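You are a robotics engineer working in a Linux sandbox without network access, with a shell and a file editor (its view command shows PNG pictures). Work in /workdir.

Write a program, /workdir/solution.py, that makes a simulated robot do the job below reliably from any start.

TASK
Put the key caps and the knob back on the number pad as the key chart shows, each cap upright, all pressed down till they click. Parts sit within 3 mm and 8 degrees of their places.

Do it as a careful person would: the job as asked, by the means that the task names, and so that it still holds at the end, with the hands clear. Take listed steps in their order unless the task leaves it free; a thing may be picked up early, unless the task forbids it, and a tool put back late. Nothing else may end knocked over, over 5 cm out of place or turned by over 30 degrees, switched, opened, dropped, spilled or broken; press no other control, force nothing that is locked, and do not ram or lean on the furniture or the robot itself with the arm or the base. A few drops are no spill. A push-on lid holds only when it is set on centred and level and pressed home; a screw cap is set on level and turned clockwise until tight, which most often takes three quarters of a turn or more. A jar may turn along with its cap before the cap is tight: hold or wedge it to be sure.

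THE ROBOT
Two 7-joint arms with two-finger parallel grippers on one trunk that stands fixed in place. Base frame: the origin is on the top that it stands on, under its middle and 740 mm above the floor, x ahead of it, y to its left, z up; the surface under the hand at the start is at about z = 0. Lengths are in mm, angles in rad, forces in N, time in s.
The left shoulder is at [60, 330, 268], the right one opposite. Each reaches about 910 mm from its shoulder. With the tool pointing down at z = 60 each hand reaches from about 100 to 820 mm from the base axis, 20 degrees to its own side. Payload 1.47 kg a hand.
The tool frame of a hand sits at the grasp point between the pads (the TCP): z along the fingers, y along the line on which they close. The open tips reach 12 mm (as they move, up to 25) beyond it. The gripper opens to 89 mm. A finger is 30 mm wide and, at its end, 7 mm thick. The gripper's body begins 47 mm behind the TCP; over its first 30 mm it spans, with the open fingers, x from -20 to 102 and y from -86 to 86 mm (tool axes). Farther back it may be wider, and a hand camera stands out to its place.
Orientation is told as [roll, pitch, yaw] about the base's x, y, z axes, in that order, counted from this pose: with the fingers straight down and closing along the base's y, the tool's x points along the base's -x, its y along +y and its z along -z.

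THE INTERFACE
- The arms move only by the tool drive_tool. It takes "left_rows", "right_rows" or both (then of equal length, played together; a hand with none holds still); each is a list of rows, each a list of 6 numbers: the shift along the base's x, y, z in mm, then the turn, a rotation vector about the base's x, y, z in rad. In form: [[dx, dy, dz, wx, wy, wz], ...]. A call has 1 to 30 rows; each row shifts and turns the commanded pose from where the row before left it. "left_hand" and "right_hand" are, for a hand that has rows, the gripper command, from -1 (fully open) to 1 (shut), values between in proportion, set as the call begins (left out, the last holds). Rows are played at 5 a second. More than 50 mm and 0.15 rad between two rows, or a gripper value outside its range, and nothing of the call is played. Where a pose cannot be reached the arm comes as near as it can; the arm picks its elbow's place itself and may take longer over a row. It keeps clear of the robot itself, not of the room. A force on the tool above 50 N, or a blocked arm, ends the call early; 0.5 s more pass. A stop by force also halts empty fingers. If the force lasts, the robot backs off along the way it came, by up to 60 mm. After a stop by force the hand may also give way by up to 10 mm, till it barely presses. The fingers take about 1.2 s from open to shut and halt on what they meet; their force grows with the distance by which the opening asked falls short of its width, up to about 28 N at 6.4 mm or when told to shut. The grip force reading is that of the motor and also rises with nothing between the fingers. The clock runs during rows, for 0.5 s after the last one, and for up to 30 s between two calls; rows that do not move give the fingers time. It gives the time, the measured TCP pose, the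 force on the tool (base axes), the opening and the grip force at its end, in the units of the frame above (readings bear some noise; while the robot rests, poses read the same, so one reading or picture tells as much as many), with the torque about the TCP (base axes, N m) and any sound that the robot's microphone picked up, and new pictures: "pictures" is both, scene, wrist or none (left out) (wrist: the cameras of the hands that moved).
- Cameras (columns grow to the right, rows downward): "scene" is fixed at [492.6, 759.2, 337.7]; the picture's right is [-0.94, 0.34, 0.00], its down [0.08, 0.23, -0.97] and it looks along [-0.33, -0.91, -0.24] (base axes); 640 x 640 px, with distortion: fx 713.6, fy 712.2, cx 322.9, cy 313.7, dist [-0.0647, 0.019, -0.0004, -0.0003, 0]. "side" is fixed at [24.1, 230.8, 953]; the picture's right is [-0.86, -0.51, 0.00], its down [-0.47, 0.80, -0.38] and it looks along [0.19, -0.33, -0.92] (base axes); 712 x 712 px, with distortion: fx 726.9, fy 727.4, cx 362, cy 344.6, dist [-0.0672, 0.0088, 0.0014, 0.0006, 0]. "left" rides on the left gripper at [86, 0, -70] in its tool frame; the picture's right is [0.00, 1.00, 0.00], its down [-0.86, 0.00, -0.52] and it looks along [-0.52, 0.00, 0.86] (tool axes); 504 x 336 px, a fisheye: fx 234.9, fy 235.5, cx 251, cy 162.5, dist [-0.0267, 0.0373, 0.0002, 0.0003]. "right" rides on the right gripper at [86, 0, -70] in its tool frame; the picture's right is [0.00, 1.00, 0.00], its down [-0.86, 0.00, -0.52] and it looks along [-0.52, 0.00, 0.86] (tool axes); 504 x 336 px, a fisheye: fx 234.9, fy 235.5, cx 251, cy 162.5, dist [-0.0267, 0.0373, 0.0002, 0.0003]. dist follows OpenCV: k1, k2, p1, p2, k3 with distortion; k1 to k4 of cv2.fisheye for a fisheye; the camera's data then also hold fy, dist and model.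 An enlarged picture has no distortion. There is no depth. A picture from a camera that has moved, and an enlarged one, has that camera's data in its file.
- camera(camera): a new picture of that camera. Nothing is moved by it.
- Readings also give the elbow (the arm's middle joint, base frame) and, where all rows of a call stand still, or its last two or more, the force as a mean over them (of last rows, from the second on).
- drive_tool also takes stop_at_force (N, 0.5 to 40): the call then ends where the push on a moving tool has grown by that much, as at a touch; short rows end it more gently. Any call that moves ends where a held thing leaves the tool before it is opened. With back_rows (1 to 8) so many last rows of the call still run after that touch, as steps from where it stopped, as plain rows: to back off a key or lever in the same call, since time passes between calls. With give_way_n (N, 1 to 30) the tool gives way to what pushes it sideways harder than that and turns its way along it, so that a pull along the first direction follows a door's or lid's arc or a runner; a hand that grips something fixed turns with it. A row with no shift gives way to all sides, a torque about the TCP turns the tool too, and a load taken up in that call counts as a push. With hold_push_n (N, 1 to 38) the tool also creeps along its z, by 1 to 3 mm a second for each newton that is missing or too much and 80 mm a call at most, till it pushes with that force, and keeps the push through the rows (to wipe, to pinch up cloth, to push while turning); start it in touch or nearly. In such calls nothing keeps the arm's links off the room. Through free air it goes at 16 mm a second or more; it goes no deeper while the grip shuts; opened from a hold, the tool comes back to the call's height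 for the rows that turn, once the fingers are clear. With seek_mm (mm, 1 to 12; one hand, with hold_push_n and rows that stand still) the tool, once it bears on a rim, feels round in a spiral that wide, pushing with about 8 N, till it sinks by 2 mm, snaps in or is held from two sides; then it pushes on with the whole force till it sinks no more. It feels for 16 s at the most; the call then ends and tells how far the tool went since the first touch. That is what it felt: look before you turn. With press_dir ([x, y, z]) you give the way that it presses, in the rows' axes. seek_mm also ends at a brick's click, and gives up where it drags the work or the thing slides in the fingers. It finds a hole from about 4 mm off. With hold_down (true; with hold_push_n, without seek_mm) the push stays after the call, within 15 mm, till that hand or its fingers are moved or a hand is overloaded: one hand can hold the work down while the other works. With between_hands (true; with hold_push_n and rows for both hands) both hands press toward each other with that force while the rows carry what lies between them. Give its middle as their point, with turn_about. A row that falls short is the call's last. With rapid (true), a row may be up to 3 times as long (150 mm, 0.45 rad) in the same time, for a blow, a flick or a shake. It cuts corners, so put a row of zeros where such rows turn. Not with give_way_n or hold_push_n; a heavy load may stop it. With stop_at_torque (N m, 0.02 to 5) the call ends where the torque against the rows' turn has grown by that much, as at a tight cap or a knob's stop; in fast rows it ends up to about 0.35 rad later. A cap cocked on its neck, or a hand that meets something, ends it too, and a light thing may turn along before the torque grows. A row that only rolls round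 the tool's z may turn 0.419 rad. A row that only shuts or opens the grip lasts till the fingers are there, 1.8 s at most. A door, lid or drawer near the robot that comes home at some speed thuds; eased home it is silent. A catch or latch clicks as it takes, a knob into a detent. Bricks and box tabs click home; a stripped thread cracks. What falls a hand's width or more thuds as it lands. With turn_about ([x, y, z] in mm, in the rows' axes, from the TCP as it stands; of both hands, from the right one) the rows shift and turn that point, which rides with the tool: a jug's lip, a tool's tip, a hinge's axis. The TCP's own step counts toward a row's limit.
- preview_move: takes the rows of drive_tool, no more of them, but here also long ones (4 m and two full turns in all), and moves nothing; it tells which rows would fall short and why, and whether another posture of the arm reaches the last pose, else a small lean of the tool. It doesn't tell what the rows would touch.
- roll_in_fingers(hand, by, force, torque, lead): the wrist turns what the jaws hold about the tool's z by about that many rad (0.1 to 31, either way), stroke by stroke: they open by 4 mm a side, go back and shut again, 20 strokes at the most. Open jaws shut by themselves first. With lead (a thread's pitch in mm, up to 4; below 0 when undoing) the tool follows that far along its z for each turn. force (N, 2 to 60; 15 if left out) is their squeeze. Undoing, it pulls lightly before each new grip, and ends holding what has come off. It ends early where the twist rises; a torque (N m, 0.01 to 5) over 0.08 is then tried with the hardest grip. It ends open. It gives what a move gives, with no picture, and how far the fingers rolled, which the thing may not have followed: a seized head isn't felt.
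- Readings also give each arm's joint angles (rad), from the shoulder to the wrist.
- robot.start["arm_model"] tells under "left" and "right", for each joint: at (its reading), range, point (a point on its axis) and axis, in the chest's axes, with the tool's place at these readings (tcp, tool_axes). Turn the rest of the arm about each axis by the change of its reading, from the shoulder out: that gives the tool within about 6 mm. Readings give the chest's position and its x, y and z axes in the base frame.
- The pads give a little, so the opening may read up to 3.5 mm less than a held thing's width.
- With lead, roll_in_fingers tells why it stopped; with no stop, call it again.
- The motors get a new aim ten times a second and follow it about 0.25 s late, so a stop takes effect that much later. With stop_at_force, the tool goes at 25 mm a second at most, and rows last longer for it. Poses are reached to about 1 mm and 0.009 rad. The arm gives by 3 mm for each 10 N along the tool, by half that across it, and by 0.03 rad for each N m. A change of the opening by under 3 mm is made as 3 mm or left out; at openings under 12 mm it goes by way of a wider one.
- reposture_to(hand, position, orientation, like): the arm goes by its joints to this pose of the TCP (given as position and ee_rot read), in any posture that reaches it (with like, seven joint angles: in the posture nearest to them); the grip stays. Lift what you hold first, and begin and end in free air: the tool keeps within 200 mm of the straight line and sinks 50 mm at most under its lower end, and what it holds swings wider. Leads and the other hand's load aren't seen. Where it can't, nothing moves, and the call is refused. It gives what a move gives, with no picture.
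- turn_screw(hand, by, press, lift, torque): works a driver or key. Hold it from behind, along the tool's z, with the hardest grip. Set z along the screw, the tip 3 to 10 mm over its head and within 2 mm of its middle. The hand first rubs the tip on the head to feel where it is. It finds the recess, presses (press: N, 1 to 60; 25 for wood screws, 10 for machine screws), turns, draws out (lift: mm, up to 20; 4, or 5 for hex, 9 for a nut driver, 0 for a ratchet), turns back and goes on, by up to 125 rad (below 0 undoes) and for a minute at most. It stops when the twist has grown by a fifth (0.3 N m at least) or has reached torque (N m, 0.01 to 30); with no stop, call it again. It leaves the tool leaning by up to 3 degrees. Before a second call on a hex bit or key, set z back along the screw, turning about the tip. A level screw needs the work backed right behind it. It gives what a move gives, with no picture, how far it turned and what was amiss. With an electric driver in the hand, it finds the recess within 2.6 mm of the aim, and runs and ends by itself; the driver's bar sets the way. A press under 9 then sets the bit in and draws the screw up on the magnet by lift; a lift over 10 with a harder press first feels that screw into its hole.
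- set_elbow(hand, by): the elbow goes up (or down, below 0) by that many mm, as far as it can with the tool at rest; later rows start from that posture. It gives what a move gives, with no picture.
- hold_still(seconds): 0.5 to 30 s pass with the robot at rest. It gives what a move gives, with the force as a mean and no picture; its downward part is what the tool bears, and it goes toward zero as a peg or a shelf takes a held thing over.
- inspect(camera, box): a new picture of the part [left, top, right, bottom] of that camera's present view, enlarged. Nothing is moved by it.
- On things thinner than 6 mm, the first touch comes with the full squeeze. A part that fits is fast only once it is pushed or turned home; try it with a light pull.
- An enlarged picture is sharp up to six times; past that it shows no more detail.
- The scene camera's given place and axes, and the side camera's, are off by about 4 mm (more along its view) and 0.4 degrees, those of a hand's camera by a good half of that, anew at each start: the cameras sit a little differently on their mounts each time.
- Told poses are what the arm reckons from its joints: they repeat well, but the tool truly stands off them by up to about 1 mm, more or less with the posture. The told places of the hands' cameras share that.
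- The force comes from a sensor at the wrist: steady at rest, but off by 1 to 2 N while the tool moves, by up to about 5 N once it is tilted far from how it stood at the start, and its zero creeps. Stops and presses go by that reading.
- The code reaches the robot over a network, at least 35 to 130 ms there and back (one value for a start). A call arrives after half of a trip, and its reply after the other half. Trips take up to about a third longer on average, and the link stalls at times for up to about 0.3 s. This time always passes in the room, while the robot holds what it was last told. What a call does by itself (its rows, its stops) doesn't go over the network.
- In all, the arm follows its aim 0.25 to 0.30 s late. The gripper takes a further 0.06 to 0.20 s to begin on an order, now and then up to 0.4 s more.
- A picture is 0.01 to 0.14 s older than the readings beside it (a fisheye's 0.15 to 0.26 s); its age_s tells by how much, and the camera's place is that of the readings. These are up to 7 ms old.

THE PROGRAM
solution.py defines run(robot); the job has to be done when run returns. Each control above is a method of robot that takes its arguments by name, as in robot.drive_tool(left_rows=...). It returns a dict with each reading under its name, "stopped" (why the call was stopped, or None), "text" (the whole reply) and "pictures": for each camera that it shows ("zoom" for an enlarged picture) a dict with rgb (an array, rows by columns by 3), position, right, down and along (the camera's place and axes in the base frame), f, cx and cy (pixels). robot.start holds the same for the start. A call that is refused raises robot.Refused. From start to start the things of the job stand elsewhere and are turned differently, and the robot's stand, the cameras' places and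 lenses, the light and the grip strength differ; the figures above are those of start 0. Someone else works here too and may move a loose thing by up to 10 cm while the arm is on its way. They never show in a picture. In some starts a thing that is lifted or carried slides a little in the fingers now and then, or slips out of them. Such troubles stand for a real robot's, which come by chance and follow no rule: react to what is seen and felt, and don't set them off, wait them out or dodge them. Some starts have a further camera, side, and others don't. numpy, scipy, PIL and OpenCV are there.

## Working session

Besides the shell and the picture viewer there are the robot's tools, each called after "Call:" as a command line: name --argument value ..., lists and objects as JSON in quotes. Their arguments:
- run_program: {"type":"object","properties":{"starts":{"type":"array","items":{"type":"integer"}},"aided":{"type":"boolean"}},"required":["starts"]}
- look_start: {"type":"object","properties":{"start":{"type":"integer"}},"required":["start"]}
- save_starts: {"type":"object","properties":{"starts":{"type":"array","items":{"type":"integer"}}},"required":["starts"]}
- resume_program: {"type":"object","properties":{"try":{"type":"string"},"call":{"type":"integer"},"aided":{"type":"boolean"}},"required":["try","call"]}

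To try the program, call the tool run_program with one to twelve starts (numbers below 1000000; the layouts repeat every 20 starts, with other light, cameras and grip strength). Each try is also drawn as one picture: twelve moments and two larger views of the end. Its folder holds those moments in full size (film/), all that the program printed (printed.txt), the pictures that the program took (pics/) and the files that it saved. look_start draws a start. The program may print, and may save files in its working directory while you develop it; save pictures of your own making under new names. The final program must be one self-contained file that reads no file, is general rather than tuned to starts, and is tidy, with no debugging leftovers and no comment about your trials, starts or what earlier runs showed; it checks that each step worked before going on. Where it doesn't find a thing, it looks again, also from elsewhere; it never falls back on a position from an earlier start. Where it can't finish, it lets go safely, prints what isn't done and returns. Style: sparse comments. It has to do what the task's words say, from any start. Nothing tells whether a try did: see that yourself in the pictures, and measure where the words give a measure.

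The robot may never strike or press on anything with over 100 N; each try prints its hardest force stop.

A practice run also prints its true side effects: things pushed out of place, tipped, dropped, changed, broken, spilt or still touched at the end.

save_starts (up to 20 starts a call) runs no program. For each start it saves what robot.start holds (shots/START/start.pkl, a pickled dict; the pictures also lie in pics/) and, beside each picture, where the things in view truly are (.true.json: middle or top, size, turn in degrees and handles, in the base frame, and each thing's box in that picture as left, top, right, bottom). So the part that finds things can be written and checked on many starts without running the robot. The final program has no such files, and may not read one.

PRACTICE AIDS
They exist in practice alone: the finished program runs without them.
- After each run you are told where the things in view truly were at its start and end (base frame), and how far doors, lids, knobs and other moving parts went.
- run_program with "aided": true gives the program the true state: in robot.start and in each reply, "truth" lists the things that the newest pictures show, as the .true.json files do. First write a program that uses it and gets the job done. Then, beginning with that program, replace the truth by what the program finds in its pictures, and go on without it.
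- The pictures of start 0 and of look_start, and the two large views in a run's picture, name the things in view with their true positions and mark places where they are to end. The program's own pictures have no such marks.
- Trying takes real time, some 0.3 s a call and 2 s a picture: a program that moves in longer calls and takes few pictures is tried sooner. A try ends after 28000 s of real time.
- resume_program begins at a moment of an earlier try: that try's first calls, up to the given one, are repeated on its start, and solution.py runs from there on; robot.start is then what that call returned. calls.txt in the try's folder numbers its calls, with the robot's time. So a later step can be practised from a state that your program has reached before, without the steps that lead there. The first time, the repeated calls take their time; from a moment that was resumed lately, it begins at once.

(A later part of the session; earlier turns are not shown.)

```bash
cd /workdir && cat src/e_job.py
```

```text
# ---------------------------------------------------------------- the job

PITCHES = np.array([0, 0.25, -0.25, 0.5, -0.45, 0.75, 1.0])
STEPS = 12


def top_of(name, part):
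    return part.middle + part.axes[:, 2] * SIZE[name][2] / 2


def crowding(floors, points):
    """The cost of a gripper's points being near things; floors are the heights, swollen by 2 and by 6 mm."""
    hard, soft = ((floor[cells(points)] > np.maximum(points[..., 2], 1)).mean(-1) for floor in floors)
    return BARRED * (hard > 0) + 3 * (soft > 0) + 60 * soft


def landing(name, held, span):
    """The (cost, pitch of the tool) to put a held part down as near to upright as can be."""
    up = tool_axes(0., PITCHES)[:, 2]
    tilt = np.degrees(np.arccos(np.clip(up @ held.axes[:, 2], -1, 1)))
    corners = box_points([0, 0, 0], SIZE[name] / 2) @ held.axes.T + held.middle
    fall = (corners @ up.T).min(0) - (box_points([0, 0, tip_reach(span)], [15, 0, 0]) @ up.T).min(0)
    cost = np.interp(tilt, [0, 30, 50, 97, 135, 180], [0, 4, 38, 32, 56, 60]) + 0.7 * fall.clip(0) + abs(PITCHES)
    return cost.min(), PITCHES[np.argmin(cost)]


class Job(Scene):
    def __init__(self, robot):
        super().__init__(robot)
        self.attempts = Counter()
        self.rng = np.random.default_rng(0)

    def upright(self, name):
        """Whether the part is known to stand upright on the table."""
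        part = self.loose.get(name)
        return bool(part) and part.read and part.axes[2, 2] > 0.96 and part.middle[2] < SIZE[name][2] / 2 + 4

    def on_stem(self, name):
        part, home = self.loose[name], self.home(name)
        turn = rotvec(part.axes @ home.axes.T)[:2 if name == 'knob' else 3]
        return part.read and np.all(abs(part.middle - home.middle) < [3, 3, 3.5]) and np.linalg.norm(turn) < 0.2

    def floors(self, name):
        heights = self.relief(name)
        return swell(heights, 2), swell(heights, 6)

    def plan_fit(self, hand, name, floors):
        """The best (cost, posture over the part, quarter turns of the grip) to take it to its place."""
        place, yaw = self.loose[name].middle, heading(self.loose[name].axes)
        span = SIZE[name][:2].min()
        quarters = np.arange(0, 4, 0.5 if name == 'knob' else 1)
        quarters = quarters[SIZE[name][quarters.astype(int) % 2] == span]
        first, last = yaw + (quarters + 1) * np.pi / 2, self.pad[3] + (np.floor(quarters) + 1) * np.pi / 2
        start, end = at_height(place, CARRY_Z), at_height(self.slot(name), CARRY_Z)
        twist = hand.model.twist(start, first, end, last)
        way = [(at_height(place, z), tool_axes(first)) for z in (LOOK_Z, 65, 25, CARRY_Z)]
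        way += [(start + (end - start) * s, tool_axes(first + twist * s)) for s in np.linspace(0, 1, 11)[1:]]
        cost, over = self.follow(hand, way + [(at_height(end, 56), tool_axes(last))])
        gripper = gripper_points(span, span + 9) @ tool_axes(first).transpose(0, 2, 1)
        cost += crowding(floors, gripper + at_height(place, 25))
        cost += 0.5 * abs(twist) + 0.05 * max(0, np.linalg.norm(place - hand.model.base) - 600)
        best = np.argmin(cost)
        return cost[best], over[best], quarters[best]

    def grips(self, name, floors):
        """The (cost, place, axes, span) of ways to grip a part however it lies."""
        part, grips = self.loose[name], []
        body = surface_points(name)[0][:, 0] @ part.axes.T + part.middle
        across = [np.arctan2(a[0], -a[1]) for a in part.axes.T if abs(a[2]) < 0.8]
        for yaw, flip, skew, pitch in product(across, (0, np.pi), (0, 0.3, -0.3, 0.6, -0.6), PITCHES):
            axes = tool_axes(yaw + flip + skew, pitch)
            span, square = np.ptp(body @ axes[:, 1]), abs(axes[:, 1] @ part.axes)
            askew = np.arccos(min(1, max(np.hypot(*square[:2]), square[2]) if name == 'knob' else square.max()))
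            gripper = gripper_points(span, span + 7) @ axes.T
            for offset in (0, 6, -6, 11, -11):
                place = part.middle - axes @ [offset, 0, tip_reach(span) - 6]
                place[2] = max(place[2], (floors[0][cells(gripper + place)] + 1.5 - gripper[:, 2]).max())
                local = (body - place) @ axes
                hold = ((abs(local[:, 0]) < 15) & (local[:, 2] < tip_reach(span))).mean()
                held = Part(axes.T @ part.axes, (part.middle - place) @ axes, part.read)
                cost = np.interp(hold, [0.05, 0.15, 0.25, 0.4, 0.7], [BARRED, 70, 35, 12, 0])
                cost += 30 * askew + 2 * abs(pitch) + crowding(floors, gripper + place) + landing(name, held, span)[0]
                grips.append((cost, place, axes, span))
        return sorted(grips, key=lambda grip: grip[0])[:600]

    def plan_shift(self, hand, name, grips):
        """The best (cost, posture, place, span) to take the part to a free place of the table."""
        cost, places, axes, spans = (np.array(column) for column in zip(*grips))
        strain, over = self.follow(hand, [(places + z * UP, axes) for z in (95, 50, 0)])
        attempts = self.attempts[name, self.shift, hand]
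        best = np.argmin(cost + strain + attempts * (strain / 2 + 10 * self.rng.random(len(cost))))
        return cost[best] + strain[best] + 15, over[best], places[best], spans[best]

    def plan_drag(self, hand, name, floors):
        """The best (cost, posture, place, way) to draw a part out of a tight spot with an edge of the finger tips."""
        part, ways = self.loose[name], 20 * rotz(self.pad[3] + YAWS)[:, :, 0]
        body = box_points([0, 0, 0], SIZE[name] / 2, (5, 5, 5)) @ part.axes.T
        core = part.middle + 0.7 * body + np.linspace(ways / 4, ways, 4)[:, :, None]
        toil = (BARRED * (self.relief(name)[cells(core)] > core[..., 2]).any((0, 2))
                + 60 * (swell(floors[1], 6)[cells(core[-1])] > core[-1, ..., 2]).mean(1)
                + (ways * (part.middle - TABLE_MIDDLE)).sum(1) / 1000 + 3 * self.rng.random(len(ways)))
        way, top = ways[np.argmin(toil)], part.middle + body[body[:, 2] > body[:, 2].max() - 2.5].mean(0)
        spots = grid(4, 4, 0.25).reshape(-1, 3).repeat(len(YAWS), 0)
        axes = tool_axes(np.tile(self.pad[3] + YAWS, 9), 0.5)
        places = top + spots - axes @ [-15, 0, tip_reach(0)]
        cost, over = self.follow(hand, [(places + step, axes) for step in (95 * UP, 50 * UP, 0, way)])
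        gripper = gripper_points(0, 0) @ axes.transpose(0, 2, 1) + places[:, None]
        cost += crowding(floors, np.concatenate([gripper, gripper + way], 1)) + np.linalg.norm(spots, axis=1)
        best = np.argmin(cost)
        return cost[best] + toil.min() + 110, over[best], places[best], way

    def check_part(self, hand, name):
        """Brings the place of an upright part up to date from close by."""
        axes, middle, _ = self.loose[name]
        axes, top = rotz(heading(axes)), at_height(middle, hand.table + SIZE[name][2])
        view = hand.zoom(grid(26, 26, 1 / 26) + top)
        if name == 'knob':
            seen = find_knob(view, top, 12)
        else:
            score, found, axes, seen = read_cap(view, name in TEAL, axes, top, 9, np.radians([-10, 0, 10]))
            log('  look', name, found, score, seen, seen - top, np.degrees(heading(axes)))  #D
            seen = seen if found == name and score > 0.88 else None
        if seen is None:
            raise Trouble('it is not where it was seen')
        self.loose[name] = Part(axes, seen - SIZE[name][2] / 2 * UP, True)
        return self.loose[name]

    def take(self, hand, name, part, gap, widest):
        hand.take(part, gap, widest)
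        self.lose(name)
        self.foreign[np.linalg.norm((MAP - part.middle)[..., :2], axis=-1) < SIZE[name].max() / 2 + 12] = False

    def pick(self, hand, name, posture, quarters):
        """Takes an upright part by its very top, since the fingers are wider than a key's place."""
        span, height = SIZE[name][:2].min(), SIZE[name][2]
        hand.rise(LOOK_Z, gap=span + 9)
        self.travel(hand, posture)
        axes, place, _ = self.check_part(hand, name)
        hand.move(at_height(place, 46), wrap(heading(axes) + (quarters + 1) * np.pi / 2 - hand.yaw), pace=22)
        if not hand.feel_down(6, hand.tips - hand.table - 3) or abs(hand.tips - hand.table) > 2.5:
            raise Trouble('the fingers did not get down beside it')
        table = hand.tips
        hand.touches.append(table)
        z = table + height - (4.5 if name == 'knob' else 2.85) + tip_reach(span - 3)
        for _ in range(5):
            hand.move(at_height(place, z + 3))
            hand.move(at_height(place, z))
            if -0.35 < hand.position[2] - z < 0.3:
                break
        log('  table', table, 'z err', hand.position[2] - z, _, 'xy', hand.position[:2] - place[:2])  #D
        self.take(hand, name, Part(axes, at_height(place, table + height / 2), True), span - 5.8, span + 1.5)

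    def shift(self, hand, name, posture, place, span):
        """Moves a part that is hard to get at, or isn't upright, to a free place."""
        self.use(hand)
        hand.rise(LOOK_Z, gap=span + 7)
        self.travel(hand, posture)
        place = place - self.loose[name].middle
        part = self.check_part(hand, name) if self.upright(name) else self.loose[name]
        place += part.middle
        hand.move(place + 30 * UP, pace=22)
        hand.move(place + 26 * UP)
        touched = hand.feel_down(5, hand.position[2] - place[2] - 5)
        if touched: log('  touched', hand.position - place)  #D
        if hand.position[2] > place[2] + 3:
            raise Trouble('the fingers did not get down beside it')
        if touched:
            hand.move(hand.position + UP)
        self.take(hand, name, part, 7, span + 3)
        log('  took', hand.gap, span, hand.position - place, hand.held.middle)  #D
        hand.rise(hand.position[2] + 30, pace=8)
        self.put_down(hand, name)

    def drag(self, hand, name, posture, place, way):
        """Draws a part that can't be gripped a little way along, with a light press on its top."""
        self.use(hand)
        hand.rise(LOOK_Z, gap=0)
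        self.travel(hand, posture)
        hand.move(place + 22 * UP, pace=22)
        if not hand.feel_down(13, 16) or abs(hand.position[2] - place[2]) > 5:
            raise Trouble('the fingers did not get onto it')
        log('  drag from', hand.position - place, hand.reading('force'))  #D
        hand.drive([[0, 0, -1.2, 0, 0, 0], *np.tile(np.r_[way / 6, 0, 0, 0], (6, 1))], stop_at_force=14)
        log('  drag to', hand.position - place, hand.reading('force'))  #D
        self.lose(name)
        hand.rise(LOOK_Z)

    def put_down(self, hand, name):
        """Sets the held part down on a free place of the table, turned toward upright."""
        hand.rise(LOOK_Z)
        floors, twists, plans = self.floors(name), np.linspace(-np.pi, np.pi, 13), []
        upright = landing(name, hand.held, hand.gap)[1]
        corners = box_points([0, 0, 0], SIZE[name] / 2) @ hand.held.axes.T + hand.held.middle
        askew = abs(wrap(heading(hand.load.axes) + twists - self.pad[3]))
        for pitch, (dislike, spot) in product((upright, hand.pitch), self.free_spots(self.slot(name))):
            axes = tool_axes(hand.yaw + twists, pitch)
            gripper = gripper_points(hand.gap, hand.gap + 12) @ axes.transpose(0, 2, 1)
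            z = hand.table - min(gripper[..., 2].min(), (corners @ axes[0, 2]).min())
            low = at_height(spot, z) - axes @ hand.held.middle * [1, 1, 0]
            way = [(hand.position + s * (low + 85 * UP - hand.position),
                    tool_axes(hand.yaw + s * twists, hand.pitch + s * (pitch - hand.pitch)))
                   for s in np.linspace(0, 1, 13)[1:]]
            cost = self.trace(hand, np.tile(hand.joints, (len(twists), 1)), way + [(low + 40 * UP, axes), (low, axes)])
            cost += crowding(floors, gripper + low[:, None]) + dislike + askew + abs(twists) / 2
            cost += 50 * (pitch != upright)
            best = np.argmin(cost)
            plans.append((cost[best], low[best], twists[best], pitch))
            if cost[best] < dislike + 6:
                break
        cost, low, twist, pitch = min(plans, key=lambda plan: plan[0])
        if cost > BARRED:
            raise Trouble('there is no place to put it down')
        hand.move(low + 85 * UP, twist, pitch, pace=25)
        hand.move(low + 22 * UP, pace=22)
        hand.feel_down(13, 16)
        log('  put down', name, pitch, cost, hand.position - low, hand.load.middle, 'tilt', np.degrees(np.arccos(hand.load.axes[2, 2])))  #D
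        self.last_place[name] = hand.load.middle
        hand.release(12)
        hand.rise(LOOK_Z)

    def fits_elsewhere(self, view):
        """Whether the stems in view, which all look alike, fit the pad better at another place."""
        stems = find_stems(view, at_height(self.pad_middle, STEM_Z), 110)
        shifts = [stem - self.slot(name, STEM_Z) for stem in stems for name in CAPS if name not in self.seated]
        votes, far = (cdist(shifts, shifts) < 2).sum(1), np.linalg.norm(shifts, axis=1) > 7
        return far[np.argmax(votes - 1.5 * far)]

    def check_pad(self, hand, name):
        """Brings the pad's place up to date from over the part's place; gives the picture."""
        inward = (self.slot(name, 50) + self.pad_middle) / 2
        view = hand.zoom([grid(38, 38, 1 / 38) + p for p in (self.slot(name, 25), inward)])
        pad = np.r_[self.pad[:2], hand.pad_level, self.pad[3]]
        marks = pad_marks(view, pad, self.places, self.seated, 6)
        free, agree = fit_pad(view, pad, marks, np.array([1, 0.01]))
        sure = len(agree) > 1 if self.seated.intersection(agree) else len(agree) > 3 and not self.fits_elsewhere(view)
        if not sure or np.linalg.norm(free[:2] - pad[:2]) > 4:
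            log('  pad?', free - pad, len(marks), len(agree))  #D
            raise Trouble('the pad is not where it was seen')
        sink = 0.3 * (free[2] - pad[2])
        hand.offset[2] += sink
        view.eye[2] -= sink
        self.pad = fit_pad(view, pad, marks, np.array([0.01, 0.01]))[0]
        log('  pad', self.pad - pad, 'free z', free[2] - pad[2], np.degrees(self.pad[3]), len(marks), len(agree))  #D
        return view

    def check_grip(self, hand, name, view):
        """Brings the held part's pose in the fingers up to date."""
        axes, top = hand.load.axes, top_of(name, hand.load)
        was = hand.held.middle  #D
        if name == 'knob':
            top = find_knob(view, top, 6)
        else:
            score, seen, axes, top = read_cap(view, name in TEAL, axes, top, 5, np.radians([-8, 0, 8]))
            log('  held', seen, score, hand.axes.T @ (top - 7 * axes[:, 2] - hand.position) - was, 'gap', hand.gap)  #D
            top = top if seen == name and score > 0.85 else None
        if top is None:
            raise Trouble('it does not sit right in the fingers')
        hand.load = Part(axes, top - axes[:, 2] * SIZE[name][2] / 2, True)

    def carry(self, hand, name, quarters):
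        hand.move(at_height(hand.position, CARRY_Z), pace=15)
        yaw = self.pad[3] + (int(quarters) + 1) * np.pi / 2
        end = at_height(self.slot(name) - tool_axes(yaw) @ hand.held.middle, CARRY_Z)
        hand.move(end, hand.model.twist(hand.position, hand.yaw, end, yaw), pace=25)

    def set_on(self, hand, name):
        """Lowers the part till its stem is in it."""
        def foot():
            return 2 * hand.load.middle - top_of(name, hand.load)

        # The fingers may land on the neighbours before the cap is all the way down.
        depth = tip_reach(hand.gap) - top_of(name, hand.held)[2]
        over, home = (32, 23.5) if name == 'knob' else (24.5, max(21.3, SEAT_Z + depth + 0.5))
        for offset in ((0, 0), (1.2, 0), (-1.2, 0), (0, 1.2), (0, -1.2), (2.3, 0), (-2.3, 0)):
            aim = self.slot(name) + hand.axes @ np.r_[offset, 0]
            turn = 0 if name == 'knob' else wrap(self.pad[3] - heading(hand.load.axes))
            if foot()[2] < over + 3:
                hand.rise(hand.position[2] + over + 6 - foot()[2])
            hand.move(hand.position + aim + (over + 5) * UP - foot(), turn, stop_at_force=8)
            hand.move(hand.position + aim + over * UP - foot(), stop_at_force=8)
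            miss = foot() - self.slot(name)  #D
            touched = hand.feel_down(over - SEAT_Z + 1)
            log('  set', offset, miss, bool(touched), foot() - self.slot(name), 'home', home, hand.reading('force'))  #D
            if not touched:
                break
            if foot()[2] - self.pad[2] < home:
                return
        raise Trouble('it does not go onto its stem')

    def stands(self, view, name):
        """Whether the part is seen on its stem, the right way round."""
        top = self.slot(name, SEAT_Z + SIZE[name][2] + 0.5)
        if name == 'knob':
            return find_knob(view, top, 4) is not None
        score, seen, axes, t = read_cap(view, name in TEAL, rotz(self.pad[3]), top, 4)
        askew = np.degrees(abs(wrap(heading(axes) - self.pad[3])))
        log('  stands', seen, score, t - top, askew)  #D
        return seen == name and score > 0.85 and np.linalg.norm(t - top) < 3 and askew < 8

    def press(self, hand, name):
        """Presses the part with the shut fingers, harder step by step, till it clicks."""
        if not self.stands(self.check_pad(hand, name), name):
            raise Trouble('it does not stand on its stem')
        top = self.slot(name, SEAT_Z + SIZE[name][2])
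        hand.grip(0)
        hand.move(top + (tip_reach(0) + 4.5) * UP, stop_at_force=8)
        hand.feel_down(6)
        height = hand.tips - top[2]  #D
        for _ in range(16):
            force = hand.reading('force')
            if hand.clicked or force[2] > 42 or not -2.5 < hand.tips - top[2] < 3.5:
                break
            hand.drive([[force[0] / 10, force[1] / 10, -1.6, 0, 0, 0], [0] * 6])
        log('  press', height, hand.tips - top[2], hand.reading('force'), hand.clicked)  #D
        was_down = hand.reading('force')[2] > 42 and hand.tips - top[2] < 0.3
        if not hand.clicked and not was_down:
            raise Trouble('it does not click')
        if hand.clicked and name != 'knob' and abs(hand.tips - top[2]) < 1:
            hand.levels.append(hand.tips + 0.25 - SEAT_Z - SIZE[name][2])
        self.loose.pop(name, None)
        self.seated.add(name)

    def fit(self, hand, name, posture, quarters):
        """Takes an upright part from the table to its place and presses it home."""
        self.use(hand)
        self.gauge(hand)
        self.pick(hand, name, posture, quarters)
        self.carry(hand, name, quarters)
        self.check_grip(hand, name, self.check_pad(hand, name))
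        hand.clicked = False
        self.set_on(hand, name)
        self.last_place[name] = self.slot(name)
        hand.release()
        hand.move(hand.position + 14 * UP)
        self.press(hand, name)

    def seat(self, hand, name, posture):
        """Presses home a part that is on its stem already."""
        self.use(hand)
        self.travel(hand, posture)
        hand.move(self.slot(name, CARRY_Z), gap=40)
        hand.clicked = False
        self.press(hand, name)

    def options(self, name, hands, easy=False):
        """The (cost, method, hand, arguments) of all that may be done next with a loose part."""
        floors, plans = self.floors(name), []
        if self.upright(name):
            plans += [(self.fit, hand, self.plan_fit(hand, name, floors)) for hand in hands]
        elif self.on_stem(name):
            axes = tool_axes(self.pad[3] + YAWS[::4])
            plans += [(self.seat, hand, self.posture(hand, self.slot(name, LOOK_Z), axes)[::-1]) for hand in hands]
        if not easy:
            grips = self.grips(name, floors)
            plans += [(self.shift, hand, self.plan_shift(hand, name, grips)) for hand in hands]
            plans += [(self.drag, hand, self.plan_drag(hand, name, floors)) for hand in hands]
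        return [(cost + 8 * self.attempts[name, method, hand] + 3 * (hand is not self.active), method, hand, how)
                for method, hand, (cost, *how) in plans if cost < BARRED]

    def let_go(self, hand, name):
        """Frees the hand after a mishap."""
        if hand.held:
            with suppress(Trouble):
                self.put_down(hand, name)
        if hand.held:
            with suppress(Trouble):
                hand.feel_down(0, hand.position[2])
            self.last_place[name] = hand.position
        hand.release()
        hand.rise(LOOK_Z)

    def finish(self, name):
        """Works on a part till it is seated, or until nothing is left to try."""
        for _ in range(STEPS):
            if name in self.seated or name not in self.loose and not self.search(name):
                return
            plans = self.options(name, self.ready[:1], True)
            if not plans or plans[0][0] > 12:
                plans = self.options(name, self.ready)
            if not plans:
                log('no plan', name, self.loose[name].middle)  #D
                return self.lose(name)
            _, method, hand, how = min(plans, key=lambda p: p[0])
            log('==', name, method.__name__, hand.side, _, *how, hand.reply['clock'])  #D
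            self.attempts[name, method, hand] += 1
            try:
                method(hand, name, *how)
            except Trouble as trouble:
                log('TROUBLE', name, trouble, hand.position, hand.gap)  #D
                if name in self.loose:
                    self.lose(name)
                else:
                    self.last_place[name] = hand.position
                self.let_go(hand, name)
                self.find_pad()

    def easiest(self, names):
        for hand, name in product(self.ready, names):
            plans = self.options(name, [hand], True) if self.upright(name) else []
            if any(plan[0] < 12 + 3 * (hand is not self.active) for plan in plans):
                return name
        return names[0]

    def review(self):
        """Takes back the parts that a look from above doesn't show in their places."""
        view = self.overlook(self.pad_middle)
        if view:
            self.pad = self.see_pad(view, self.pad, (5,), (1, 0.01))[0]
        for name in sorted(self.seated):
            if view and self.stands(view, name):
                continue
            log('DOUBT', name)  #D
            if not any(self.stands(close, name) for close in self.circle(self.slot(name, 32), 20, 185)):
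                self.seated.remove(name)
                self.last_place[name] = self.slot(name)

    def work(self):
        self.study_chart()
        self.take_stock()
        # The knob goes last: it would be in the fingers' way.
        for group in (CAPS, CAPS, ['knob'], USUAL):
            names = [n for n in group if n not in self.seated]
            while names:
                name = self.easiest(names)
                names.remove(name)
                with suppress(Trouble):
                    self.finish(name)
            if 'knob' in group:
                self.review()


def run(robot):
    job = Job(robot)
    try:
        job.work()
    except (Trouble, Fatal, robot.Refused) as trouble:
        print('Stopped:', trouble)
    for hand in job.hands:
        with suppress(Trouble):
            hand.rise(LOOK_Z)
    left = [name for name in USUAL if name not in job.seated]
    print('Not seated: ' + ', '.join(left) if left else 'All parts are seated.')
```

```bash
cd /workdir && cat src/d_scene.py
```

```text
# ---------------------------------------------------------------- keeping clear

LOOK_Z, CARRY_Z, HIGH_Z = 110, 80, 330
TRUNK_POLE = np.linspace([0, 0, 110], [-110, 0, 790], 25)
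PARKED = np.array([1.8, 0, -1.9, 0.95, 0, 2.19, -1.5])
YAWS = np.arange(16) * np.pi / 8
BARRED = 200
GUARD = 12  # the robot won't bring its own links close together


class Arms:
    """Chooses postures and ways that miss the room, the chart and the robot itself."""

    def __init__(self, robot):
        self.hands = [Hand(robot, 'left'), Hand(robot, 'right')]
        self.active = None
        wall = find_wall(View(robot.start['pictures']['right'], wood=self.hands[1].wood))
        self.room = np.array([[-350, wall], [700, 700]])
        self.chart = np.array([385, 0, -np.pi / 2, CARD_LEAN, 0])
        self.chart_span = -900, 900

    def other(self, hand):
        return self.hands[1 - self.hands.index(hand)]

    @property
    def ready(self):
        """Both hands, the one at work first."""
        return [self.active, self.other(self.active)]

    def chart_distance(self, points):
        along, behind, z = np.moveaxis((points - at_height(self.chart, 0)) @ rotz(self.chart[2]), -1, 0)
        c, s = np.cos(CARD_LEAN), np.sin(CARD_LEAN)
        return np.max([z * s - behind * c, z - CARD_HIGH * c, self.chart_span[0] - along,
                       along - self.chart_span[1]], axis=0)

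    def clearance(self, hand, q, other_q):
        model, other = hand.model, self.other(hand).model
        balls = model.spheres(q)
        moving, far, near = model.link > 1, model.link > 4, model.link < 3
        p, link = balls[:, moving], model.link[moving]
        rest = np.r_[other.spheres(other_q[None])[0], TRUNK_POLE]
        sizes = np.r_[other.radius + GUARD, np.full(len(TRUNK_POLE), 25)]
        walls = np.minimum(p[..., :2] - self.room[0], self.room[1] - p[..., :2]).min(-1) - 20 * (link > 5)
        foot = np.maximum(np.linalg.norm(p[..., :2], axis=-1) - 50, p[..., 2] - 90)
        room = np.min([walls, self.chart_distance(p), foot, box_distance(p, [-10, 0, 95], [77, 28, 13]),
                       np.where(link < 7, p[..., 2] - 15, np.inf),
                       (cdist(p.reshape(-1, 3), rest) - sizes).min(-1).reshape(foot.shape)], axis=0)
        own = np.linalg.norm(balls[:, far, None] - balls[:, None, near], axis=-1) - model.radius[near] - GUARD
        return np.minimum((room - model.radius[moving]).min(1), (own.min(-1) - model.radius[far]).min(1))

    def strain(self, hand, q):
        """The cost of postures: small in free room and far from the joints' stops."""
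        room = self.clearance(hand, q, PARKED)
        beyond = np.maximum(0, np.maximum(JOINT_LOW - q, q - JOINT_HIGH)).max(1)
        refused = sum(abs(q - end).max(1) < 0.2 for _, end in hand.refused)
        return (np.maximum(0, 35 - room) ** 2 / 40 + BARRED * (room < 3) + 300 * beyond + 15 * (beyond > 0)
                + 3 * abs(q[:, 2]) + 8 * (q[:, 5] < 0) + 15 * refused)

    def trace(self, hand, q, way):
        """The cost of straight moves from the postures q along ways, given as a list of (places, axes)."""
        cost = np.zeros(len(q))
        for p, axes in way:
            q = hand.model.step(hand.model.step(q, p, axes), p, axes)
            short = np.linalg.norm(hand.model.pose(q)[0] - p, axis=1) > 3
            cost = np.maximum(cost, self.strain(hand, q) + BARRED * short)
        return cost

    def follow(self, hand, way):
        """The cost of each of the ways, and the best posture to begin it in."""
        count, swivels = len(way[0][1]), (0, 0.45, -0.45, 0.9, -0.9)
        way = [(np.tile(np.broadcast_to(p, (count, 3)), (5, 1)), np.tile(axes, (5, 1, 1))) for p, axes in way]
        first, reached = hand.model.solve(*way[0], np.repeat(swivels, count))
        cost = np.maximum(self.strain(hand, first) + BARRED * ~reached, self.trace(hand, first, way[1:]))
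        cost = cost.reshape(5, count)
        return cost.min(0), first.reshape(5, count, 7)[cost.argmin(0), range(count)]

    def posture(self, hand, places, axes, dislike=0):
        """The easiest posture for any of the poses, and its cost."""
        cost, q = self.follow(hand, [(places, axes)])
        cost += dislike + 0.3 * abs(q[:, 6] - hand.joints[6])
        return q[np.argmin(cost)], cost.min()

    def legs(self, hand, postures):
        """The cost of going by the joints from each of the postures to each other one."""
        other_q, costs = self.other(hand).joints, np.zeros((len(postures),) * 2)
        a, b = np.triu_indices(len(postures), 1)
        ends = self.clearance(hand, postures, other_q)
        enough = room = np.minimum(15, np.minimum(ends[a], ends[b]) - 3)
        for q in np.linspace(postures[a], postures[b], 16)[1:-1]:
            room = np.min([room, self.clearance(hand, q, other_q), hand.model.pose(q)[0][:, 2] - 65], axis=0)
        cost = 1 + 0.1 * abs(postures[a] - postures[b]).sum(1) + (enough - room) / 2
        costs[a, b] = costs[b, a] = np.where(room < np.minimum(enough, 0), np.inf, cost)
        for start, end in hand.refused:
            costs[np.ix_(abs(postures - start).max(1) < 0.2, abs(postures - end).max(1) < 0.2)] = np.inf
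        return costs

    def route(self, hand, goal):
        """The postures that lead to goal through free room, if there are any."""
        stops = np.array([hand.joints, goal])
        if self.legs(hand, stops)[0, 1] < 2.5:
            return [goal]
        places, axes = hand.model.pose(stops)
        places[:, 2] = places[:, 2].clip(HIGH_Z)
        side = hand.model.base[1]
        hubs = np.repeat([[270, side / 10, HIGH_Z], [300, 0.7 * side, HIGH_Z + 50]], 4, axis=0)
        cost, high = self.follow(hand, [(np.r_[places, hubs], np.r_[axes, tool_axes(np.tile(YAWS[2::4], 2))])])
        stops = np.array([*stops, *high[cost < 40], *hand.trail[-6:]])
        before, route = dijkstra(self.legs(hand, stops), indices=0, return_predecessors=True)[1], [1]
        while before[route[0]] > 0:
            route.insert(0, before[route[0]])
        log('   route', route, before[1])  #D
        return list(stops[route]) if before[1] >= 0 else []

    def travel(self, hand, goal):
        """Takes the hand to a posture."""
        hand.rise(LOOK_Z)
        for _ in range(4):
            route = self.route(hand, goal)
            if not route:
                break
            if all(map(hand.reposture, route)):
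                return
        hand.refused.append((hand.joints, goal))
        raise Trouble('there is no free way for the arm')

    def use(self, hand):
        """Parks the other arm."""
        if self.active is not hand:
            self.travel(self.other(hand), PARKED)
            self.active = hand

    def aim(self, hands, eyes, targets, pitch=0., yaws=YAWS):
        """Brings a hand's camera to the first of the eyes that it gets to with the targets in view."""
        axes = tool_axes(yaws, pitch)
        for eye, hand in product(eyes, hands):
            x, y, z = np.moveaxis((np.reshape(targets, (-1, 3)) - eye) @ axes, -1, 0)
            hidden = ((x > 0.1 * z) | (-x > 0.82 * z) | (abs(y) > 1.3 * z)).mean(1)
            q, cost = self.posture(hand, eye - axes @ CAMERA_AT, axes, 150 * hidden)
            if cost < 22:
                with suppress(Trouble):
                    self.use(hand)
                    self.travel(hand, q)
                    if hand.gap < 80:
                        hand.grip(89)
                    return hand
        log('   no view from', eyes[0])  #D
        return None

    def aim_down(self, hands, middle, z, targets):
        eyes = [at_height(middle + pull * ([270, 0, 0] - middle), z) for pull in (0, 0.25, 0.5)]
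        return self.aim(hands, eyes, targets, 0.28)


# ---------------------------------------------------------------- finding things

TABLE_MIDDLE, TABLE_HALF = np.array([310, 0, 14]), np.array([300, 500])
STANDPOINTS = [(0, 400), (40, 440), (-70, 370)]
UNKNOWN_Z = 32


class Scene(Arms):
    """Knows where the chart, the pad and the parts are."""

    def __init__(self, robot):
        super().__init__(robot)
        self.places = dict(USUAL)
        self.pad = None
        self.loose, self.seated, self.unclear = {}, set(), []
        self.last_place = dict.fromkeys(USUAL, TABLE_MIDDLE)
        self.foreign, self.mapped, self.fixed = np.zeros((3, *MAP.shape[:2]), bool)

    def slot(self, name, z=0.):
        return self.pad[:3] + rotz(self.pad[3]) @ self.places[name] + z * UP

    def home(self, name):
        return Part(rotz(self.pad[3]), self.slot(name, SEAT_Z + SIZE[name][2] / 2), True)

    @property
    def pad_middle(self):
        return TABLE_MIDDLE if self.pad is None else self.pad[:3] + rotz(self.pad[3]) @ PAD_MIDDLE

    def on_pad(self, t, margin=0):
        half = PAD_SIZE / 2 + margin
        return self.pad is not None and all(abs((t - self.pad_middle) @ rotz(self.pad[3]))[:2] < half)

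    def lose(self, name):
        self.last_place[name] = self.loose.pop(name).middle

    def study_chart(self):
        for hand, y, z in ((self.hands[0], 60, 380), (self.hands[1], -20, 380), (self.hands[0], 0, 430)):
            if not self.aim([hand], [np.array([210, y, z])], [500, y, 130], -0.5, np.zeros(1)):
                continue
            score, chart = find_chart(hand.look())
            log('chart', score, chart, 'wall', self.room[0, 1])  #D
            if score > 0.7:
                self.chart, self.chart_span = chart, (CARD_LEFT, CARD_RIGHT)
                score, places = read_chart(hand.zoom(diagram_points(chart, grid(46, 66, 0.5) + [0, 10, 0])), chart)
                log('read', score, [n for n in places if (places[n] != USUAL[n]).any()])  #D
                if score > 0.7:
                    self.places = places
                    return
        raise Trouble('the key chart could not be read')

    def map_table(self, middle, half, shift=0, z=350):
        """Maps a part of the table anew, in squares of 200 mm; the camera stands shift mm ahead of their middle."""
        steps = (np.round(m) + np.arange(100 - h, h, 200) for m, h in zip(middle, half))
        xs, ys = (np.unique(s.clip(m - h + 100, m + h - 100)) for s, m, h in zip(steps, TABLE_MIDDLE, TABLE_HALF))
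        for y in sorted(ys, key=lambda y: -y * self.active.model.base[1]):
            squares = np.array([[x, y, 14] for x in xs])
            hand = self.aim_down(self.ready, squares.mean(0) + [shift, 0, 0], z, squares[:, None] + box_points(
                [0, 0, 0], [90, 90, 0], (3, 3, 1)))
            for square in squares if hand else []:
                self.scan(hand, square)

    def looks(self, near):
        """Maps the table anew, ever farther round near; yields after each look."""
        for half in (100, 300):
            self.map_table(near, (half, half))
            yield half
        for standpoint in STANDPOINTS:
            self.map_table(TABLE_MIDDLE, TABLE_HALF, *standpoint)
            yield np.inf

    def scan(self, hand, middle):
        """Brings the map and the loose parts in one square up to date."""
        def covered(p):
            return (np.all(abs(p - middle)[..., :2] <= 106, -1) & view.shows(p, 2) & view.before_fingers(p)
                    & (self.chart_distance(view.slide(p, 0)) > 3))

        def explains(name, colour, t):
            part = self.loose[name]
            return COLOUR[name] == colour and box_distance((t - part.middle) @ part.axes, 0, SIZE[name] / 2) < 6

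        points = grid(126, 126, 1) + middle
        if (self.chart_distance(points[20:-20, 20:-20]) < 10).all():
            return
        view = hand.zoom(points[::12, ::12])
        fresh = covered(points)
        if not fresh.any():
            return
        shown = view.shows(points, 2) & view.before_fingers(points) & (self.chart_distance(view.slide(points, 0)) > 3)
        foreign, seeds = scan_table(view, points, shown)
        self.foreign[cells(points[fresh])], self.mapped[cells(points[fresh])] = foreign[fresh], True
        for name in list(self.loose):
            if covered(self.loose[name].middle) and not any(explains(name, *seed) for seed in seeds):
                self.lose(name)
        seeds = [(colour, t) for colour, t in seeds if covered(t) and not self.on_pad(t) and not self.fixed[cells(t)]]
        for colour, t in seeds:
            if colour != 'yellow':
                self.read_lying(hand, view, colour, t)
        seeds = [seed for seed in self.unclear if not covered(seed[1])] + seeds
        self.unclear = [seed for seed in seeds if not any(explains(name, *seed) for name in self.loose)]

    def read_lying(self, hand, view, colour, t):
        """Notes the cap that stands upright on the table at t, if there is one."""
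        score, name, R, top = read_cap(view, colour == 'teal', np.eye(3), t, 9, TURNS)
        if 0.6 < score < 0.93:
            close = hand.zoom(grid(25, 25, 1 / 25) + t)
            score, name, R, top = read_cap(close, colour == 'teal', np.eye(3), t, 9, TURNS)
        if 0.75 < score < 0.93: log('   weak', name, score, top)  #D
        if score > 0.9 and name not in self.seated and not self.on_pad(top, 8):
            self.loose[name] = Part(R, top - 7 * UP, True)

    def relief(self, without=None, unknown=True):
        """The heights of what lies on the table, on the map's grid."""
        parts = {n: self.home(n) for n in self.seated} | self.loose
        boxes = [(part.axes, part.middle, SIZE[n] / 2, n) for n, part in parts.items()]
        axes = rotz(self.pad[3])
        boxes.append((axes, self.pad_middle, np.r_[PAD_SIZE / 2, PLATE_Z], None))
        for name in USUAL:
            for half in ([3, 3, SHAFT_TIP_Z if name == 'knob' else STEM_TIP_Z], [7, 7, HOUSING_Z]):
                boxes.append((axes, self.slot(name), half, None))
        if unknown:
            boxes += [(np.eye(3), at_height(t, 0), [11, 11, 19], None) for _, t in self.unclear]
        heights, known = np.zeros((2, *MAP.shape[:2]), np.float32)
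        corners = [(box_points([0, 0, 0], half) @ R.T + t, name) for R, t, half, name in boxes]
        for points, name in sorted(corners, key=lambda c: c[0][:, 2].max()):
            outline = cv2.convexHull(np.stack(cells(points)[::-1], 1).astype(np.int32))
            cv2.fillConvexPoly(known, outline, 1)
            if name is None or name != without:
                cv2.fillConvexPoly(heights, outline, points[:, 2].max())
        strange = (self.foreign & (swell(known, 10) == 0)).astype(np.float32)
        strange = cv2.morphologyEx(strange, cv2.MORPH_OPEN, np.ones((3, 3)))
        return np.maximum(heights, UNKNOWN_Z * strange) if unknown else heights

    def see_pad(self, view, pad, reaches, spread):
        for reach in reaches:
            pad, agree = fit_pad(view, pad, pad_marks(view, pad, self.places, self.seated, reach), np.array(spread))
        return pad, agree

    def overlook(self, middle):
        area = grid(80, 80, 1 / 40) + at_height(middle, 25)
        hand = self.aim_down(self.ready, middle, 290, area)
        return hand and hand.zoom(area)

    def fit_outline(self):
        """Finds the pad's outline on the map and fits its stems and caps from above."""
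        outline = find_outline(self.foreign)
        view, table = outline and self.overlook(outline[0]), self.active.table
        if not view:
            return False
        middle, yaw = at_height(outline[0], table), outline[1]
        fits = [self.see_pad(view, np.r_[middle - rotz(a) @ PAD_MIDDLE, wrap(a)], (9, 5), (3, 0.1))
                for a in (yaw, yaw + np.pi)]
        pad, agree = max(fits, key=lambda f: len(f[1]))
        log('pad', [len(f[1]) for f in fits], pad)  #D
        if len(agree) < 12:
            return False
        self.pad = np.r_[pad[:2], table, pad[3]]
        self.unclear = [seed for seed in self.unclear if not self.on_pad(seed[1])]
        return True

    def find_pad(self):
        if not any(self.fit_outline() for _ in self.looks(self.pad_middle)):
            raise Fatal('the pad was not found')

    def gauge(self, hand):
        """Finds how the camera sits on the hand, from the pad as seen from opposite sides."""
        if hand.gauged:
            return
        middle, seen = at_height(self.pad_middle, 25), []
        for turns in ([1.6, 1.2, 2.1], [-1.6, -1.2, -2.1]):
            yaws = hand.model.bearing(middle) + np.array(turns)
            eye = at_height(middle, LOOK_Z) + tool_axes(yaws[0]) @ CAMERA_AT * [0.7, 0.7, 1]
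            if not self.aim([hand], [eye], middle, 0., yaws):
                raise Trouble('the camera cannot get over the pad')
            view = hand.zoom(grid(62, 62, 1 / 62) + middle)
            pad, agree = self.see_pad(view, self.pad, (9, 4), (4, 0.05))
            log('gauge', hand.side, pad, len(agree))  #D
            if len(agree) < 10:
                raise Trouble('the pad is not where it was seen')
            seen.append((view.tool[:2, :2], pad))
        tools, pads = zip(*seen)
        solved = np.linalg.solve(np.block([[np.eye(2), -tool] for tool in tools]), np.r_[pads[0][:2], pads[1][:2]])
        hand.offset = hand.offset + np.r_[solved[2:], (pads[0][2] + pads[1][2]) / 2 - hand.table]
        hand.gauged = True
        self.pad = np.r_[solved[:2], hand.table, pads[1][3]]
        log('gauged', hand.offset, self.pad)  #D

    def take_stock(self):
        """Finds the caps and the pad; whatever else stands on the table is left alone from then on."""
        for standpoint in STANDPOINTS:
            self.map_table(TABLE_MIDDLE, TABLE_HALF, *standpoint)
            missing = {COLOUR[n] for n in USUAL if n not in self.loose}
            log('found', len(self.loose), 'missing', [n for n in CAPS if n not in self.loose], [(c[0], *t[:2].astype(int).tolist()) for c, t in self.unclear])  #D
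            if missing == {'yellow'}:
                break
        if not self.fit_outline():
            self.find_pad()
        self.unclear = [seed for seed in self.unclear if seed[0] in missing]
        self.fixed = swell(self.relief() == UNKNOWN_Z, 9) > 0
        for hand in self.ready:
            with suppress(Trouble):
                self.gauge(hand)

    def circle(self, middle, half, distance):
        """Slanting pictures of a place from up to four sides."""
        area, views = grid(half, half, 1 / half) + middle, []
        for side in np.arange(4) * np.pi / 2 + 0.6:
            eyes = [middle + rotz(side + turn) @ [0.47, 0, 0.88] * distance * far
                    for far in (1, 1.4) for turn in (0, 0.6, -0.6)]
            hand = self.aim([self.active], eyes, area) or len(views) < 3 and self.aim(self.ready[1:], eyes, area)
            if hand:
                views.append(hand.zoom(area))
        return views

    def fit_near(self, name, middle, half, distance):
        """The views of a place, and the (score, axes, middle) of the part's shape in them."""
        views, heights = self.circle(middle, half, distance), self.relief(unknown=False)
        if len(views) < 2:
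            return views, (0., np.eye(3), middle)
        # Seated caps that are plainly seen are blanked out, so as not to be taken for it.
        for view in views:
            for cap in self.seated.intersection(pad_marks(view, self.pad, self.places, self.seated, 3)):
                axes, centre, _ = self.home(cap)
                top = view.project(box_points([0, 0, 7], (SIZE[cap] / 2 - 1) * [1, 1, 0]) @ axes.T + centre)
                cv2.fillConvexPoly(view.rgb, cv2.convexHull(top.astype(np.int32)), (30, 30, 30))
        fit = fit_shape(views, name, middle, [half - 12, half - 12, 15], lambda p: heights[cells(p)], 1500 + 50 * half)
        log('  shape', name, middle, len(views), fit[0], fit[2], 'tilt', np.degrees(np.arccos(fit[1][2, 2])))  #D
        return views, fit

    def locate(self, name, near):
        """Notes the part, or a cap like it, if it lies near there any way up."""
        views, (score, R, t) = self.fit_near(name, near, 34, 185)
        if score < SHAPE_MATCH or self.fixed[cells(t)]:
            return
        part = Part(R, t, name == 'knob')
        if name != 'knob' and R[2, 2] > 0.9:
            reads = [read_cap(view, name in TEAL, R, t + 7 * R[:, 2], 4, TURNS) for view in views]
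            score, seen, R, top = max(reads, key=lambda r: r[0])
            log('  reads', seen, score)  #D
            if score > 0.9:
                name, part = seen, Part(R, top - 7 * R[:, 2], True)
        if name not in self.seated:
            self.loose[name] = part

    def search(self, name):
        """Looks for the part ever farther round the place where it was last, and on the pad."""
        near = self.last_place[name]
        for reach in self.looks(near):
            for seed in sorted(self.unclear, key=lambda s: np.linalg.norm(s[1] - near)):
                if name not in self.loose and seed[0] == COLOUR[name] and np.linalg.norm(seed[1] - near) < 1.5 * reach:
                    self.unclear = [s for s in self.unclear if s is not seed]
                    self.locate(name, seed[1])
            if name not in self.loose and reach > 100:
                score, _, t = self.fit_near(name, at_height(self.pad_middle, 25), 90, 260)[1]
                if score > 0.7 * SHAPE_MATCH:
                    self.locate(name, t)
            if name in self.loose:
                return True
        return False

    def free_spots(self, near):
        """The (cost, place) of bare places in the middle of the table, the roomiest and nearest first."""
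        free = (self.relief() == 0) & self.mapped
        room, spots = cv2.distanceTransform(free.astype(np.uint8), cv2.DIST_L2, 5)[::15, ::15], MAP[::15, ::15]
        cost = (60 - room).clip(0) / 2 + 3 * (35 - room).clip(0) + np.linalg.norm(spots - near, axis=-1) / 40
        cost += (100 - self.chart_distance(spots)).clip(0) + box_distance(spots[..., :2], [310, 0], [80, 200]).clip(0)
        for _ in range(16):
            spot = spots.reshape(-1, 3)[np.argmin(cost)]
            yield cost.min(), spot
            cost[np.linalg.norm(spots - spot, axis=-1) < 40] = np.inf
```

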